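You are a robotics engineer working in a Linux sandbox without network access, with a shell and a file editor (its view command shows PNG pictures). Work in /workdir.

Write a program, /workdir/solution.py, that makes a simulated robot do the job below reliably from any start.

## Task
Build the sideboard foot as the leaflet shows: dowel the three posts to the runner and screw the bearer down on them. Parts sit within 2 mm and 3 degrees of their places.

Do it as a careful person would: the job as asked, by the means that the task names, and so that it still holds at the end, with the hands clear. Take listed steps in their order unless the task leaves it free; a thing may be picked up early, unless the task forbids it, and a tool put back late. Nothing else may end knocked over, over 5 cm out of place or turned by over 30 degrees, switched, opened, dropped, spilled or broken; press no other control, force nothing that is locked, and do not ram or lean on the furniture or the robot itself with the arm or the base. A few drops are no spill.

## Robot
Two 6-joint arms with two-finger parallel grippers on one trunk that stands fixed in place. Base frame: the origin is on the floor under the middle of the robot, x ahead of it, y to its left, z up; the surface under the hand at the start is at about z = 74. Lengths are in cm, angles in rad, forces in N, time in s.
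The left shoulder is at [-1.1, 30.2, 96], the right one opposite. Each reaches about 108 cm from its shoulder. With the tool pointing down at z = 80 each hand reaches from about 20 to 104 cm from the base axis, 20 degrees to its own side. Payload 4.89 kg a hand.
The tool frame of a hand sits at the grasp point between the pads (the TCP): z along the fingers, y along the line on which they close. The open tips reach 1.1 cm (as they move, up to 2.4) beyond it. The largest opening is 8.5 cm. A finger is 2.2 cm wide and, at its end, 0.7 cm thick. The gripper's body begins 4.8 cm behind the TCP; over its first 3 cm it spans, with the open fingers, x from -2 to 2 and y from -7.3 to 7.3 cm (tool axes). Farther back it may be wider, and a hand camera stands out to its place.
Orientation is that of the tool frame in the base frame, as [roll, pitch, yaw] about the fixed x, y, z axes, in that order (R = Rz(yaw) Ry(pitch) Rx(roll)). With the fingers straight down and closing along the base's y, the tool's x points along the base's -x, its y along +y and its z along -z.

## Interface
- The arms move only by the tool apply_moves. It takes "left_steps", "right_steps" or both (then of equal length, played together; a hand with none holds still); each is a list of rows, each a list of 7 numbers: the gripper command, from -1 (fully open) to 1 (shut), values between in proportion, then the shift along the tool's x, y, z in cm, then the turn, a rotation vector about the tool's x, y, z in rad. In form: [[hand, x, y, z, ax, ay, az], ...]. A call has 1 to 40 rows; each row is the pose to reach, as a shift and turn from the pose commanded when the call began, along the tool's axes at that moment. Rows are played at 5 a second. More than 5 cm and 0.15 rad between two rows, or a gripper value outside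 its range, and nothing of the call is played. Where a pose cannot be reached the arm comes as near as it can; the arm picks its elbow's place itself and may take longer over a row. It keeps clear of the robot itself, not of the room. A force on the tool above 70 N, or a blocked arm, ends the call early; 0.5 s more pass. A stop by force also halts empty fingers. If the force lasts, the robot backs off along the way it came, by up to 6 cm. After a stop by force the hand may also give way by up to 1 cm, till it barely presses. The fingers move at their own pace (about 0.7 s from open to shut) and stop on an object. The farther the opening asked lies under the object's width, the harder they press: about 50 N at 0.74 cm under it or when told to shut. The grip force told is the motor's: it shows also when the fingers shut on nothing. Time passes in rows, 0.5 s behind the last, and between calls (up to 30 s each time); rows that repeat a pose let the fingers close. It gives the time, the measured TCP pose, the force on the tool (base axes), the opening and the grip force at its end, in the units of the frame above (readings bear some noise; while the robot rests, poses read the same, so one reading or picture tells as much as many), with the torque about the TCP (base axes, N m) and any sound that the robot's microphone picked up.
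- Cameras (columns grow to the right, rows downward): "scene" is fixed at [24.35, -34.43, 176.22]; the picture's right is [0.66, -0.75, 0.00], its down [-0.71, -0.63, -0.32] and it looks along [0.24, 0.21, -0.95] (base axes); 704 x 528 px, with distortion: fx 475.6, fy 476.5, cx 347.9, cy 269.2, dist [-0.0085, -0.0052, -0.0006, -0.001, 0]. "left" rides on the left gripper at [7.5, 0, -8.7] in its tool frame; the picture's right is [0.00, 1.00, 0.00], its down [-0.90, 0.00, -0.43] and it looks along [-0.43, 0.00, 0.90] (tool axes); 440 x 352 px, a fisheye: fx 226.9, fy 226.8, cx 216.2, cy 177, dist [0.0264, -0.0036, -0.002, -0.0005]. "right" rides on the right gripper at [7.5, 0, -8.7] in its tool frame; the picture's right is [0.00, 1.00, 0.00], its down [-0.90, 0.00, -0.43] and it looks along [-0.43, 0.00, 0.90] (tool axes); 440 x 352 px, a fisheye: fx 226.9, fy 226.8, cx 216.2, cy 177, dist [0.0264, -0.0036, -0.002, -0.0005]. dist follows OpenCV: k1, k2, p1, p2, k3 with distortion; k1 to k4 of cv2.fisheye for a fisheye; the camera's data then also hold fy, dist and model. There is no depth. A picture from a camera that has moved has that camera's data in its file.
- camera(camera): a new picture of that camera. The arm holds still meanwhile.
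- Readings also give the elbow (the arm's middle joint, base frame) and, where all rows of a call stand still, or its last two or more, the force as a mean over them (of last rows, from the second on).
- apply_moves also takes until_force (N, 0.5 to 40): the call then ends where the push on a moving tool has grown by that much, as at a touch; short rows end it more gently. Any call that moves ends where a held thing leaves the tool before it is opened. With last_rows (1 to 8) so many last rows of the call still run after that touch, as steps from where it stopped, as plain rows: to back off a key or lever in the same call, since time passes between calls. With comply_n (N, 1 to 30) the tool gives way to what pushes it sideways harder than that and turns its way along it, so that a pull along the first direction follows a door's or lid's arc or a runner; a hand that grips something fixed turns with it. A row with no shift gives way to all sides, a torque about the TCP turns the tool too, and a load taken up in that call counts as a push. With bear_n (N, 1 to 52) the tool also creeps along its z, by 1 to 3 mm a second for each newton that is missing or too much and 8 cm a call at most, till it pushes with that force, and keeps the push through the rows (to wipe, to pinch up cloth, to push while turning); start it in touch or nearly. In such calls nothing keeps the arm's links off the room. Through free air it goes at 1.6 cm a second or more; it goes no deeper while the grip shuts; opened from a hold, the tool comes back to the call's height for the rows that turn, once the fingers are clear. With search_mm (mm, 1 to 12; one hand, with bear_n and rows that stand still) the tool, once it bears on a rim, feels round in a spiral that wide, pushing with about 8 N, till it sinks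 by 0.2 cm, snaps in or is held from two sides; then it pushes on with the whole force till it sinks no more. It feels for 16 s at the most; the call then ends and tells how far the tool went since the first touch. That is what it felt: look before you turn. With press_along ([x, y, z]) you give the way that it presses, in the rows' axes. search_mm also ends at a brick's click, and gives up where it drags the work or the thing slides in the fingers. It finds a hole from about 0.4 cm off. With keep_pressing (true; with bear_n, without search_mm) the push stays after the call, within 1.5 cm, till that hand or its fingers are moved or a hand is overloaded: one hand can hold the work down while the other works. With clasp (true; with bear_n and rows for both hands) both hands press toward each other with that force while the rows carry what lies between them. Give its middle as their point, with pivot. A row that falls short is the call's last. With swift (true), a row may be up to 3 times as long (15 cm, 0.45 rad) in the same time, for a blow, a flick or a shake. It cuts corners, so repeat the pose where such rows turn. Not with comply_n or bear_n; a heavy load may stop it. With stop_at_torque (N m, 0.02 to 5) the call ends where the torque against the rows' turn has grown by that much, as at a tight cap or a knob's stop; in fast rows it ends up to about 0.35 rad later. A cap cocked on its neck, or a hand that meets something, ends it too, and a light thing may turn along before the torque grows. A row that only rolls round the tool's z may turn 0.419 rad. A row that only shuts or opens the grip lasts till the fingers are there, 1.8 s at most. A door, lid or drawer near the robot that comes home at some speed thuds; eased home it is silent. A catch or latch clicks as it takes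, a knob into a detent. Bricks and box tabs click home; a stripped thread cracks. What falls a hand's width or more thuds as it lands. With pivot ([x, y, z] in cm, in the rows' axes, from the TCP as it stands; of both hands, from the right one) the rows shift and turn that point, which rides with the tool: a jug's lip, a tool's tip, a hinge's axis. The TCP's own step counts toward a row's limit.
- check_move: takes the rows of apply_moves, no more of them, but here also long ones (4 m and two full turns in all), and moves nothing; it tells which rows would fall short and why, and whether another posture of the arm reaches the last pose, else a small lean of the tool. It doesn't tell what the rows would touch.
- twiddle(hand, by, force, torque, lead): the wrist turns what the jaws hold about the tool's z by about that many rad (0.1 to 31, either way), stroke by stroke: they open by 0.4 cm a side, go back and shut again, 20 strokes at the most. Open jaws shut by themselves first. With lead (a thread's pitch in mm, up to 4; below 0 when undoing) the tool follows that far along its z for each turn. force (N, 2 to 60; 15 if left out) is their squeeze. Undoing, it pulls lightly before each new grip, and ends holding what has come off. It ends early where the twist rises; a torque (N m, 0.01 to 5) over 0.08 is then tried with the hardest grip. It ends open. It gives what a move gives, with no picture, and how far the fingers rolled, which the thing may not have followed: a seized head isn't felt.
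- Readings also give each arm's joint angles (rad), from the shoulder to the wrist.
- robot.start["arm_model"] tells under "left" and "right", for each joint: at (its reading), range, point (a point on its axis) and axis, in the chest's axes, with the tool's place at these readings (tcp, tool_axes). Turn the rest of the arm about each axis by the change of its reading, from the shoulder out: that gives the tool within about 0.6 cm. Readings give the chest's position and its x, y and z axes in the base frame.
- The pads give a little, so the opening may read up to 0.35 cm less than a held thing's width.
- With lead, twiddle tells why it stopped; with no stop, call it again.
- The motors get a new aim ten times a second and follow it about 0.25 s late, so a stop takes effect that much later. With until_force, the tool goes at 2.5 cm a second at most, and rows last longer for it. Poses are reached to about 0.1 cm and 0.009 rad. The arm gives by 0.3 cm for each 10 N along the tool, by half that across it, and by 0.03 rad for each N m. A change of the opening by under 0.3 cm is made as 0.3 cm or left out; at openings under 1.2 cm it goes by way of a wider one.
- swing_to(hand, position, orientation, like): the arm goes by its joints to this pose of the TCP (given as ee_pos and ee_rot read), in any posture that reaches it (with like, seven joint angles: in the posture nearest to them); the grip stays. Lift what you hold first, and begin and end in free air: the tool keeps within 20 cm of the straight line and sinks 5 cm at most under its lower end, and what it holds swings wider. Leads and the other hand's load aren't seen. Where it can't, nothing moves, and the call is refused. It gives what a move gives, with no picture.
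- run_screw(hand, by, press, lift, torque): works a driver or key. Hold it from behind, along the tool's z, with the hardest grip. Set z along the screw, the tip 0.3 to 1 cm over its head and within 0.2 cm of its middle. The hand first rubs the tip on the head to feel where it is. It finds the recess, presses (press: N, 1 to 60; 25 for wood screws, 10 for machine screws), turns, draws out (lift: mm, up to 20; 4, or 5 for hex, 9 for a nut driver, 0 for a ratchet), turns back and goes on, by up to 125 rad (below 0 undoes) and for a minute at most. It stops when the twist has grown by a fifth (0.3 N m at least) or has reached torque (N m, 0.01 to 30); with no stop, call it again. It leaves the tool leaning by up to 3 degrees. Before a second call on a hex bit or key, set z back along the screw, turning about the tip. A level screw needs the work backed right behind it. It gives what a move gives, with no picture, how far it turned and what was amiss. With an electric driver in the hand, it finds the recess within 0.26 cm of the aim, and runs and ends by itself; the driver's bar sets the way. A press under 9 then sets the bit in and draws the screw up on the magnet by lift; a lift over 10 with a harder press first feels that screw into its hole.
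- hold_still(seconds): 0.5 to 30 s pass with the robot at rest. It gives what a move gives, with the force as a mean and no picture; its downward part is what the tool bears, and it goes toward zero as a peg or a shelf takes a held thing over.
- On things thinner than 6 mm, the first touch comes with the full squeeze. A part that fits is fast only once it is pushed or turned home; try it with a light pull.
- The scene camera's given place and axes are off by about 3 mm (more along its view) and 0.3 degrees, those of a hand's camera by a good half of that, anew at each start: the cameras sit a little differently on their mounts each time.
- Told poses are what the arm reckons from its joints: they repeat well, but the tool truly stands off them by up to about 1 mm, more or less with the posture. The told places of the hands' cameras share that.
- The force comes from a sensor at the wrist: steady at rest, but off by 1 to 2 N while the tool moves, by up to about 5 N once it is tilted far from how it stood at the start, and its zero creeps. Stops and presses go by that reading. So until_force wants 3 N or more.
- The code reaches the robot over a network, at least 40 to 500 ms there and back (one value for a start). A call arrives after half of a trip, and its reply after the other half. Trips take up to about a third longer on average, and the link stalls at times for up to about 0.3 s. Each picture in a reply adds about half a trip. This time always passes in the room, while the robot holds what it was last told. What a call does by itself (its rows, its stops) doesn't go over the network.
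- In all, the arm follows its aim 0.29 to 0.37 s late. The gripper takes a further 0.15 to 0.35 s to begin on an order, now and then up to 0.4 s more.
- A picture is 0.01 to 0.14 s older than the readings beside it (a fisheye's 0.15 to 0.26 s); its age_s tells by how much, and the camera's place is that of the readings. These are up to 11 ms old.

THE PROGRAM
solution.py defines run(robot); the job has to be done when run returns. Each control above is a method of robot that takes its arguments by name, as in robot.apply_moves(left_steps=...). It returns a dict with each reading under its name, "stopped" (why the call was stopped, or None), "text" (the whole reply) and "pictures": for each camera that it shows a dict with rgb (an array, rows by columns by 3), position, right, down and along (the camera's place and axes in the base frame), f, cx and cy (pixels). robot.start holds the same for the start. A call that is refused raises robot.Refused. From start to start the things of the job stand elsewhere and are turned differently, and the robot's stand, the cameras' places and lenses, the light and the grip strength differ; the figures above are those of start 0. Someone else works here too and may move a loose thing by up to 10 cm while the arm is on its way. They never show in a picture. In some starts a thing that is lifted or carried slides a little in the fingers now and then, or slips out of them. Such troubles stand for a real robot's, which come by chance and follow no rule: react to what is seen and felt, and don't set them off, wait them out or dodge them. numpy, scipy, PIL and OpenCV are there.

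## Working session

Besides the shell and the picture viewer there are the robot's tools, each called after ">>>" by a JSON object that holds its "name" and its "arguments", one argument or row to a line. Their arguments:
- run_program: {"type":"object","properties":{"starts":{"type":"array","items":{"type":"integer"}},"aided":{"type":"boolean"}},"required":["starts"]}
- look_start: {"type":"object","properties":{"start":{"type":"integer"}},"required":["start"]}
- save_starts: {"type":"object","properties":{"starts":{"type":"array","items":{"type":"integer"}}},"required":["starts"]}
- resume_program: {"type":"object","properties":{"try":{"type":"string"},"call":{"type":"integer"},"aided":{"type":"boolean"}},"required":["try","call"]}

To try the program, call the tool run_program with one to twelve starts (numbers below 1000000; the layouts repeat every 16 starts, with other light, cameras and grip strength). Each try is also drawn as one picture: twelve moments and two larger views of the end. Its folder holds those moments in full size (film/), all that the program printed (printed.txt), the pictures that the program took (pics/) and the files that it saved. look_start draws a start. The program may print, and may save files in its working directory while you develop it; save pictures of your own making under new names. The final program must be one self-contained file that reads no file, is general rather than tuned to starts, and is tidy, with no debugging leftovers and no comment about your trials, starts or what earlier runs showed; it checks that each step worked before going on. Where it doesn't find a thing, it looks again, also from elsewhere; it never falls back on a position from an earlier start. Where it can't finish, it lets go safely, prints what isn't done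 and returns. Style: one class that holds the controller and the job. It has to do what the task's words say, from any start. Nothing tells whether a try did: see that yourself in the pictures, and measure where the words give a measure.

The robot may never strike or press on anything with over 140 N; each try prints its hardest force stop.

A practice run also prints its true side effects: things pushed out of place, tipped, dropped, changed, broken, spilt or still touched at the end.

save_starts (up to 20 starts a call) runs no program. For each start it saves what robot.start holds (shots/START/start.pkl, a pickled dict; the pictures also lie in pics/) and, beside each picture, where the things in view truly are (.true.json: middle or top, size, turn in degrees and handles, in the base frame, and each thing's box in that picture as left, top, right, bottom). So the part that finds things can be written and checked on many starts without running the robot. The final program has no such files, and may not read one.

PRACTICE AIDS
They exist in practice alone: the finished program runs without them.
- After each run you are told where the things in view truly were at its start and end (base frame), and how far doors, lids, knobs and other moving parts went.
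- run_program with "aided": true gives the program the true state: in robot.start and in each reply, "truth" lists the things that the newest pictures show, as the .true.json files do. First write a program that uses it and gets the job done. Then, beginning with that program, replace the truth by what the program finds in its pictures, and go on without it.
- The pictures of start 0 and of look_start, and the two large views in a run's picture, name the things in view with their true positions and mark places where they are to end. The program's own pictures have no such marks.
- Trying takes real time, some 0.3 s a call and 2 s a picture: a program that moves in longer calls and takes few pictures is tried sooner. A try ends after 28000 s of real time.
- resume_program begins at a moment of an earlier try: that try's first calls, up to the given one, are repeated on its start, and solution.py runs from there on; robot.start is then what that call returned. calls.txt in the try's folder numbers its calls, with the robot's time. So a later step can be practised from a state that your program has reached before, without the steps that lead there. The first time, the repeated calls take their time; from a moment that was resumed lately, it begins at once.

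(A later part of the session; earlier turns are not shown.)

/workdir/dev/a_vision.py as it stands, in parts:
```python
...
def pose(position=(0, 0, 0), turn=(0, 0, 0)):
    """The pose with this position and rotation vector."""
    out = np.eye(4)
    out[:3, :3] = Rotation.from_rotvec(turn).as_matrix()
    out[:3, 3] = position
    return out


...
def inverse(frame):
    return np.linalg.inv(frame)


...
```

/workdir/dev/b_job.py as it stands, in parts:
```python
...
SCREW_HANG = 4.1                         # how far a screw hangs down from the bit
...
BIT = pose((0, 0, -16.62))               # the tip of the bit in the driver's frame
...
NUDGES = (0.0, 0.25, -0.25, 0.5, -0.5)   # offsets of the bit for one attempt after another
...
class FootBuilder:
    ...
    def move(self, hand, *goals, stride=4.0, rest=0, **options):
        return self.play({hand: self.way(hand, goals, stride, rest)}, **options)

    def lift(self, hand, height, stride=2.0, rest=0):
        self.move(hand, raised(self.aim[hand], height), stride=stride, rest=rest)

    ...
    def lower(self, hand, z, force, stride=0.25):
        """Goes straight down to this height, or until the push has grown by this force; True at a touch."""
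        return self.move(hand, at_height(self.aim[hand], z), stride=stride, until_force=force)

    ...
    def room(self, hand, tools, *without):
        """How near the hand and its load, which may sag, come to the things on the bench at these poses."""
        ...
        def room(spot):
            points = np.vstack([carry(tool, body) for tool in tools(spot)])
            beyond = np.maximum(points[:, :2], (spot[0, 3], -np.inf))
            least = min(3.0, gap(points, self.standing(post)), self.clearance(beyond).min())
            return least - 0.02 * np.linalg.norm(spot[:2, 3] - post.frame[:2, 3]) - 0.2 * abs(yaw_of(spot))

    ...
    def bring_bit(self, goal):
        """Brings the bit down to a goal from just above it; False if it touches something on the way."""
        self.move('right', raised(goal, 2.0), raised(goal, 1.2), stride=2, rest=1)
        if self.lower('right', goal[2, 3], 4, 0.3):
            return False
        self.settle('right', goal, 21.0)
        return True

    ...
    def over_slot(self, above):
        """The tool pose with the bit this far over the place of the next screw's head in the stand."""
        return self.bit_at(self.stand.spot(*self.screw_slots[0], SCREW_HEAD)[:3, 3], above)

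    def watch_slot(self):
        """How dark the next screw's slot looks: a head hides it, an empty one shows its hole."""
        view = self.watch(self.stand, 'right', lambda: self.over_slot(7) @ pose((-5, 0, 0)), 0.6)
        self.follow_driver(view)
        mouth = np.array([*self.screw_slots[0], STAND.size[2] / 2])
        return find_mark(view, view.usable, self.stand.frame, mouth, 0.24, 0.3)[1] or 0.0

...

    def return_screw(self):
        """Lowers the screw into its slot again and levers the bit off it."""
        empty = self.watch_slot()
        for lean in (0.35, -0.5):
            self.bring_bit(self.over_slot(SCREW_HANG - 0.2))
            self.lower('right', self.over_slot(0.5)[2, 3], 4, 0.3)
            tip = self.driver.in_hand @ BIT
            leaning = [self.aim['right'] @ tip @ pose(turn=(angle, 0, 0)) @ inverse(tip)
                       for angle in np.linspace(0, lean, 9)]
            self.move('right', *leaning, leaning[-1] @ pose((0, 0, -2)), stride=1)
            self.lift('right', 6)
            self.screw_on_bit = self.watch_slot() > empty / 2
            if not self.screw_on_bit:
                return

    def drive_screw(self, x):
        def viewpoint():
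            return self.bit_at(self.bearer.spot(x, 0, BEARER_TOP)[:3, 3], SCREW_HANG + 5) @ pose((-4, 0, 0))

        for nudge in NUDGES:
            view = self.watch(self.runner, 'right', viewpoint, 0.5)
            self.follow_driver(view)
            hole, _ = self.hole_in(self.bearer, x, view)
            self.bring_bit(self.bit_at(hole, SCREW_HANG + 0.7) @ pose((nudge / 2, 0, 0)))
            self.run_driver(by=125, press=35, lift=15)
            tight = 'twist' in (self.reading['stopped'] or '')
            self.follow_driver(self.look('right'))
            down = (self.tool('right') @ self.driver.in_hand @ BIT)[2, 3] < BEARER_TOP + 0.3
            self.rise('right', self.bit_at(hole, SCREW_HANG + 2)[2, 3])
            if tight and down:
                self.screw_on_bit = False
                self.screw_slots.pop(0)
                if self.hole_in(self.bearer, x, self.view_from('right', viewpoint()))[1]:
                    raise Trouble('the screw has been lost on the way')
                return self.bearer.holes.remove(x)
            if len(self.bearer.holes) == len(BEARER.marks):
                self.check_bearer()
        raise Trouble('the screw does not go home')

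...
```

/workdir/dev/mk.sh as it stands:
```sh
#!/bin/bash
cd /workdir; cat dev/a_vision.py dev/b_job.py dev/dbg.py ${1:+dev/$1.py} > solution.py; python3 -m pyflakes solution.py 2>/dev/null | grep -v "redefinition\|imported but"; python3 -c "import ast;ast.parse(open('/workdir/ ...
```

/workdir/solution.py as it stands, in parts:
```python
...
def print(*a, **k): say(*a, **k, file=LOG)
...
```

>>> {"name": "resume_program", "arguments": {
  "try": "037_start165",
  "call": 338,
  "aided": true
}}

```text
start 165: the program ran to its end; ended at 1189 s after 29 calls; force stops 0; side effects: none; picture: runs/046_start165/film.png
truly, at the start (base frame, cm): foot runner middle [49.8, -6.0, 75.3], turned -94.0 degrees; wide post middle [42.8, 24.5, 77.0], turned 179.0 degrees; narrow post middle [56.9, 23.7, 77.0], turned -178.0 degrees; wide post middle [67.6, 11.7, 77.0], turned 158.0 degrees; foot bearer middle [37.3, -2.6, 74.9], turned -79.0 degrees; wooden dowel middle [33.8, -32.1, 77.8], turned -85.0 degrees; wooden dowel middle [34.1, -35.1, 77.8], turned -85.0 degrees; wood screw middle [34.4, -38.1, 76.6], turned -85.0 degrees; wooden dowel middle [34.6, -41.1, 77.8], turned -85.0 degrees; wood screw middle [36.9, -31.9, 76.6], turned -85.0 degrees; wooden dowel middle [37.1, -34.9, 77.8], turned -85.0 degrees; wooden dowel middle [37.3, -37.8, 77.8], turned -85.0 degrees; wood screw middle [37.6, -40.8, 76.6], turned -85.0 degrees; cross screwdriver middle [50.3, -44.4, 84.1], turned -114.0 degrees; electric cross screwdriver middle [53.7, -36.7, 89.9], turned -114.0 degrees; way bar (green end pushed in: it drives in; red: o middle [53.3, -36.5, 84.8], slid to 0.5 (shut -0.5, open 0.5)
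truly, at the end (base frame, cm): foot runner middle [49.9, -5.9, 75.3], turned -93.0 degrees; wide post middle [49.2, -18.3, 79.6], turned -99.0 degrees; narrow post middle [49.9, -5.9, 79.6], turned -178.0 degrees; wide post middle [50.5, 6.6, 79.6], turned -117.0 degrees; foot bearer middle [48.5, -5.9, 83.5], turned -87.0 degrees; wood screw middle [34.4, -38.0, 76.6], turned -76.0 degrees; wood screw middle [49.2, -18.3, 82.2], turned -90.0 degrees; wood screw middle [37.7, -40.8, 76.6], turned -85.0 degrees; cross screwdriver middle [50.3, -44.4, 84.1], turned -114.0 degrees; electric cross screwdriver middle [53.6, -36.5, 89.9], turned -114.0 degrees; striped model door middle [48.7, 42.5, 79.5], turned -90.0 degrees; striped model door middle [52.2, 42.5, 79.5], turned -90.0 degrees; wide back panel middle [55.7, 42.5, 79.5], turned -90.0 degrees; narrow back panel middle [59.2, 42.5, 79.5], turned -90.0 degrees; way bar (green end pushed in: it drives in; red: o middle [53.2, -36.4, 84.8], slid to 0.5 (shut -0.5, open 0.5); narrow back panel middle [62.7, 42.5, 79.5], turned -90.0 degrees
truly, parts that move: way bar (green end pushed in: it drives in; red: o slides from -5 (shut) to 5 (open) mm: 5 at the start, 5 to 5 on the way, 5 at the end; electric cross screwdriver shaft turns from 0 (shut) to 360 (open) degrees: -19402.3 at the start, -19493.3 to -19402.3 on the way, -19493.2 at the end
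```

```bash
cd /workdir; grep -vE "^\s+\| " runs/046_start165/log.txt | cut -c1-170 | head -70
```

```text
slots [(1.5, -1.5), (4.5, 1.5)]
Stopped: test. Not done: fail.
#339 t1134 r travel<watch<watch_slot<return_screw [ 39.28 -38.06 106.4 ] F [-0.3 -0.3 -1.8] w 4.19 g 49 
#340 pic r watch<watch_slot<return_screw<put_back<clear_hands TIP true [ 0.9  -0.07 19.33] model [ 0.41  0.   19.01]
   fit stand q1.00 n[84 40] m0 d [-0.02  0.14  0.  ] [ 0.   0.  -0.1] err [] fit_thing<best<watch<watch_slo
   fit stand q1.00 n[84 40] m0 d [-0.02  0.14  0.  ] [ 0.   0.  -0.1] err [] fit_thing<best<watch<watch_slo
#341 t1136 r bring_bit<return_screw<put_back<clear_hands [ 34.35 -37.95 102.87] F [-0.4  1.2 -2.1] w 4.19 g 49 
#342 t1138 r lower<bring_bit<return_screw<put_back<clear_ [ 34.36 -37.98 101.66] F [-0.5 -0.2 -2.4] w 4.19 g 49 
#343 t1139 r settle<bring_bit<return_screw<put_back<clear [ 34.31 -37.88 101.65] F [-0.4  0.4 -2.1] w 4.19 g 49 
#344 t1141 r lower<return_screw<put_back<clear_hands [ 34.32 -37.92 101.33] F [-0.4  0.5 -1.7] w 4.19 g 49 TOUCH
#345 t1144 r return_screw<put_back<clear_hands<finish [ 34.21 -30.77 102.  ] F [ 0.5  0.8 -3.2] w 4.19 g 49 
#346 t1146 r return_screw<put_back<clear_hands [ 34.19 -30.82 108.06] F [-0.3  1.  -2.8] w 4.19 g 49 
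#347 t1148 r travel<watch<watch_slot<return_screw [ 39.36 -38.02 106.47] F [-1.6  0.4 -2.1] w 4.19 g 49 
#348 pic r watch<watch_slot<return_screw<put_back<clear_hands TIP true [ 0.91 -0.01 19.29] model [ 0.88  0.   18.96]
   fit stand q1.00 n[84 40] m0 d [0.   0.01 0.  ] [0.  0.  0.1] err [] fit_thing<best<watch<watch_slo
   fit stand q1.00 n[84 40] m0 d [0.01 0.01 0.  ] [0.  0.  0.1] err [] fit_thing<best<watch<watch_slo
#349 t1150 r bring_bit<return_screw<put_back<clear_hands [ 34.46 -37.98 102.81] F [-0.9  0.6 -2.7] w 4.19 g 49 
#350 t1152 r lower<bring_bit<return_screw<put_back<clear_ [ 34.47 -37.99 101.63] F [-0.5  0.2 -2.3] w 4.19 g 49 
#351 t1156 r lower<return_screw<put_back<clear_hands [ 34.43 -37.93  98.22] F [-0.3 -0.8 -2.2] w 4.19 g 49 
#352 t1160 r return_screw<put_back<clear_hands<finish [ 34.42 -48.01  97.65] F [-1.3 -0.6 -3.3] w 4.19 g 49 
#353 t1162 r return_screw<put_back<clear_hands [ 34.4  -48.01 103.65] F [-0.4 -0.8 -3.3] w 4.19 g 49 
#354 t1164 r travel<watch<watch_slot<return_screw [ 39.42 -38.04 106.51] F [-0.5 -0.2 -2.6] w 4.19 g 49 
#355 pic r watch<watch_slot<return_screw<put_back<clear_hands TIP true [ 0.98 -0.07 19.33] model [ 0.9   0.   18.98]
   fit stand q1.00 n[84 40] m0 d [-0.02 -0.    0.  ] [ 0.   0.  -0.1] err [] fit_thing<best<watch<watch_slo
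   fit stand q1.00 n[84 40] m0 d [-0.02 -0.    0.  ] [ 0.   0.  -0.1] err [] fit_thing<best<watch<watch_slo
#356 t1168 r travel<watch<return_driver<put_back [ 55.07 -34.   109.68] F [-1.2  0.4 -2.9] w 4.19 g 49 
#357 pic r watch<return_driver<put_back<clear_hands TIP true [ 1.04 -0.04 19.3 ] model [ 0.9   0.   19.05]
   fit tool block q1.00 n[47 25] m0 d [ 0.05 -0.02  0.  ] [0. 0. 0.] err [] fit_thing<best<watch<return_dr
   fit tool block q1.00 n[45 24] m0 d [ 0.06 -0.02  0.  ] [0.  0.  0.1] err [] fit_thing<best<watch<return_dr
#358 t1171 r bring_bit<return_driver<put_back<clear_hands [ 53.58 -36.77 101.74] F [-0.3 -0.2 -2.5] w 4.19 g 49 
#359 t1173 r lower<bring_bit<return_driver<put_back<clear [ 53.61 -36.76 100.55] F [-0.7  0.8 -2.1] w 4.19 g 49 
#360 t1178 r lower<return_driver<put_back<clear_hands [ 53.63 -36.73  94.  ] F [ 0.1  0.4 -2.6] w 4.19 g 49 
#361 t1180 r lower<return_driver<put_back<clear_hands [ 53.65 -36.7   94.  ] F [ 0.2  0.7 -1.8] w 4.19 g 49 TOUCH
#362 t1182 r jaws<let_go<return_driver<put_back<clear_han [ 53.63 -36.81  94.  ] F [-0.4  0.8  0.5] w 7.04 g 0 
#363 t1184 r return_driver<put_back<clear_hands [ 53.65 -36.82 101.01] F [-0.4 -0.3  0.4] w 7.04 g 0 
#364 t1187 r travel<park<clear_hands<finish [ 51.97 -52.14 109.94] F [0.  0.9 0.3] w 7.04 g 0 
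#365 pic l finish 
#366 pic r finish 
#367 pic s finish 
```

```bash
cd /workdir && python3 - <<'EOF'
s = open('dev/b_job.py').read()
a = s.index("    def return_screw(self):"); b = s.index("    def drive_screw(self, x):")
s = s[:a] + '''    def return_screw(self):
        """Lowers the screw into its slot again and levers the bit off it."""
        def lever(lean):
            tip = self.aim['right'] @ self.driver.in_hand @ BIT
            return [tip @ pose(turn=(turn, 0, 0)) @ inverse(tip) @ self.aim['right'] for turn in np.linspace(0, lean, 9)]

        empty = self.watch_slot()
        for nudge in NUDGES:
            self.bring_bit(self.over_slot(SCREW_HANG - 0.2) @ pose((nudge / 2, 0, 0)))
            if not self.lower('right', self.over_slot(0.5)[2, 3], 4, 0.3):
                way = max(lever(-0.5), lever(0.5), key=lambda way: self.room('right', way, self.stand))
                self.move('right', *way, way[-1] @ pose((0, 0, -2)), stride=1)
            self.lift('right', 6)
            self.screw_on_bit = self.watch_slot() > empty / 2
            if not self.screw_on_bit:
                return

''' + s[b:]
open('dev/b_job.py', 'w').write(s)
EOF
grep -n '.\{121,\}' dev/b_job.py; bash dev/mk.sh e18
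```

```text
932:            return [tip @ pose(turn=(turn, 0, 0)) @ inverse(tip) @ self.aim['right'] for turn in np.linspace(0, lean, 9)]
```

>>> {"name": "resume_program", "arguments": {
  "try": "037_start165",
  "call": 338,
  "aided": true
}}

```text
start 165: the program ran to its end; ended at 1187 s after 29 calls; force stops 0; side effects: none; picture: runs/047_start165/film.png
truly, at the start (base frame, cm): foot runner middle [49.8, -6.0, 75.3], turned -94.0 degrees; wide post middle [42.8, 24.5, 77.0], turned 179.0 degrees; narrow post middle [56.9, 23.7, 77.0], turned -178.0 degrees; wide post middle [67.6, 11.7, 77.0], turned 158.0 degrees; foot bearer middle [37.3, -2.6, 74.9], turned -79.0 degrees; wooden dowel middle [33.8, -32.1, 77.8], turned -85.0 degrees; wooden dowel middle [34.1, -35.1, 77.8], turned -85.0 degrees; wood screw middle [34.4, -38.1, 76.6], turned -85.0 degrees; wooden dowel middle [34.6, -41.1, 77.8], turned -85.0 degrees; wood screw middle [36.9, -31.9, 76.6], turned -85.0 degrees; wooden dowel middle [37.1, -34.9, 77.8], turned -85.0 degrees; wooden dowel middle [37.3, -37.8, 77.8], turned -85.0 degrees; wood screw middle [37.6, -40.8, 76.6], turned -85.0 degrees; cross screwdriver middle [50.3, -44.4, 84.1], turned -114.0 degrees; electric cross screwdriver middle [53.7, -36.7, 89.9], turned -114.0 degrees; way bar (green end pushed in: it drives in; red: o middle [53.3, -36.5, 84.8], slid to 0.5 (shut -0.5, open 0.5)
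truly, at the end (base frame, cm): foot runner middle [49.9, -5.9, 75.3], turned -93.0 degrees; wide post middle [49.2, -18.3, 79.6], turned -99.0 degrees; narrow post middle [49.9, -5.9, 79.6], turned -178.0 degrees; wide post middle [50.5, 6.6, 79.6], turned -117.0 degrees; foot bearer middle [48.5, -5.9, 83.5], turned -87.0 degrees; wood screw middle [34.4, -38.0, 76.6], turned -46.0 degrees; wood screw middle [49.2, -18.3, 82.2], turned -90.0 degrees; wood screw middle [37.7, -40.8, 76.6], turned -85.0 degrees; cross screwdriver middle [50.2, -44.4, 84.1], turned -114.0 degrees; electric cross screwdriver middle [53.8, -36.6, 89.9], turned -114.0 degrees; striped model door middle [48.7, 42.5, 79.5], turned -90.0 degrees; striped model door middle [52.2, 42.5, 79.5], turned -90.0 degrees; wide back panel middle [55.7, 42.5, 79.5], turned -90.0 degrees; narrow back panel middle [59.2, 42.5, 79.5], turned -90.0 degrees; way bar (green end pushed in: it drives in; red: o middle [53.3, -36.5, 84.8], slid to 0.5 (shut -0.5, open 0.5); narrow back panel middle [62.7, 42.5, 79.5], turned -90.0 degrees
truly, parts that move: way bar (green end pushed in: it drives in; red: o slides from -5 (shut) to 5 (open) mm: 5 at the start, 5 to 5 on the way, 5 at the end; electric cross screwdriver shaft turns from 0 (shut) to 360 (open) degrees: -19402.3 at the start, -19491.4 to -19402.3 on the way, -19491.4 at the end
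```

```bash
cd /workdir && python3 - <<'EOF'
s = open('dev/b_job.py').read()
s = s.replace('''            tip = self.aim['right'] @ self.driver.in_hand @ BIT
            return [tip @ pose(turn=(turn, 0, 0)) @ inverse(tip) @ self.aim['right'] for turn in np.linspace(0, lean, 9)]
''', '''            tip = self.driver.in_hand @ BIT
            turns = [tip @ pose(turn=(turn, 0, 0)) @ inverse(tip) for turn in np.linspace(0, lean, 9)]
            return [self.aim['right'] @ turn for turn in turns]
''')
open('dev/b_job.py', 'w').write(s)
EOF
cat dev/a_vision.py dev/b_job.py > solution.py; cp solution.py dev/final_048.py; cp dev/b_job.py dev/b_job_048.py; grep -n '.\{121,\}' solution.py; python3 -c "
import ast,sys; ast.parse(open('solution.py').read()); import solution; print('ok')"; grep -nE "open\(|pickle|truth|/workdir" solution.py; wc -l solution.py
```

```text
ok
1689 solution.py
```

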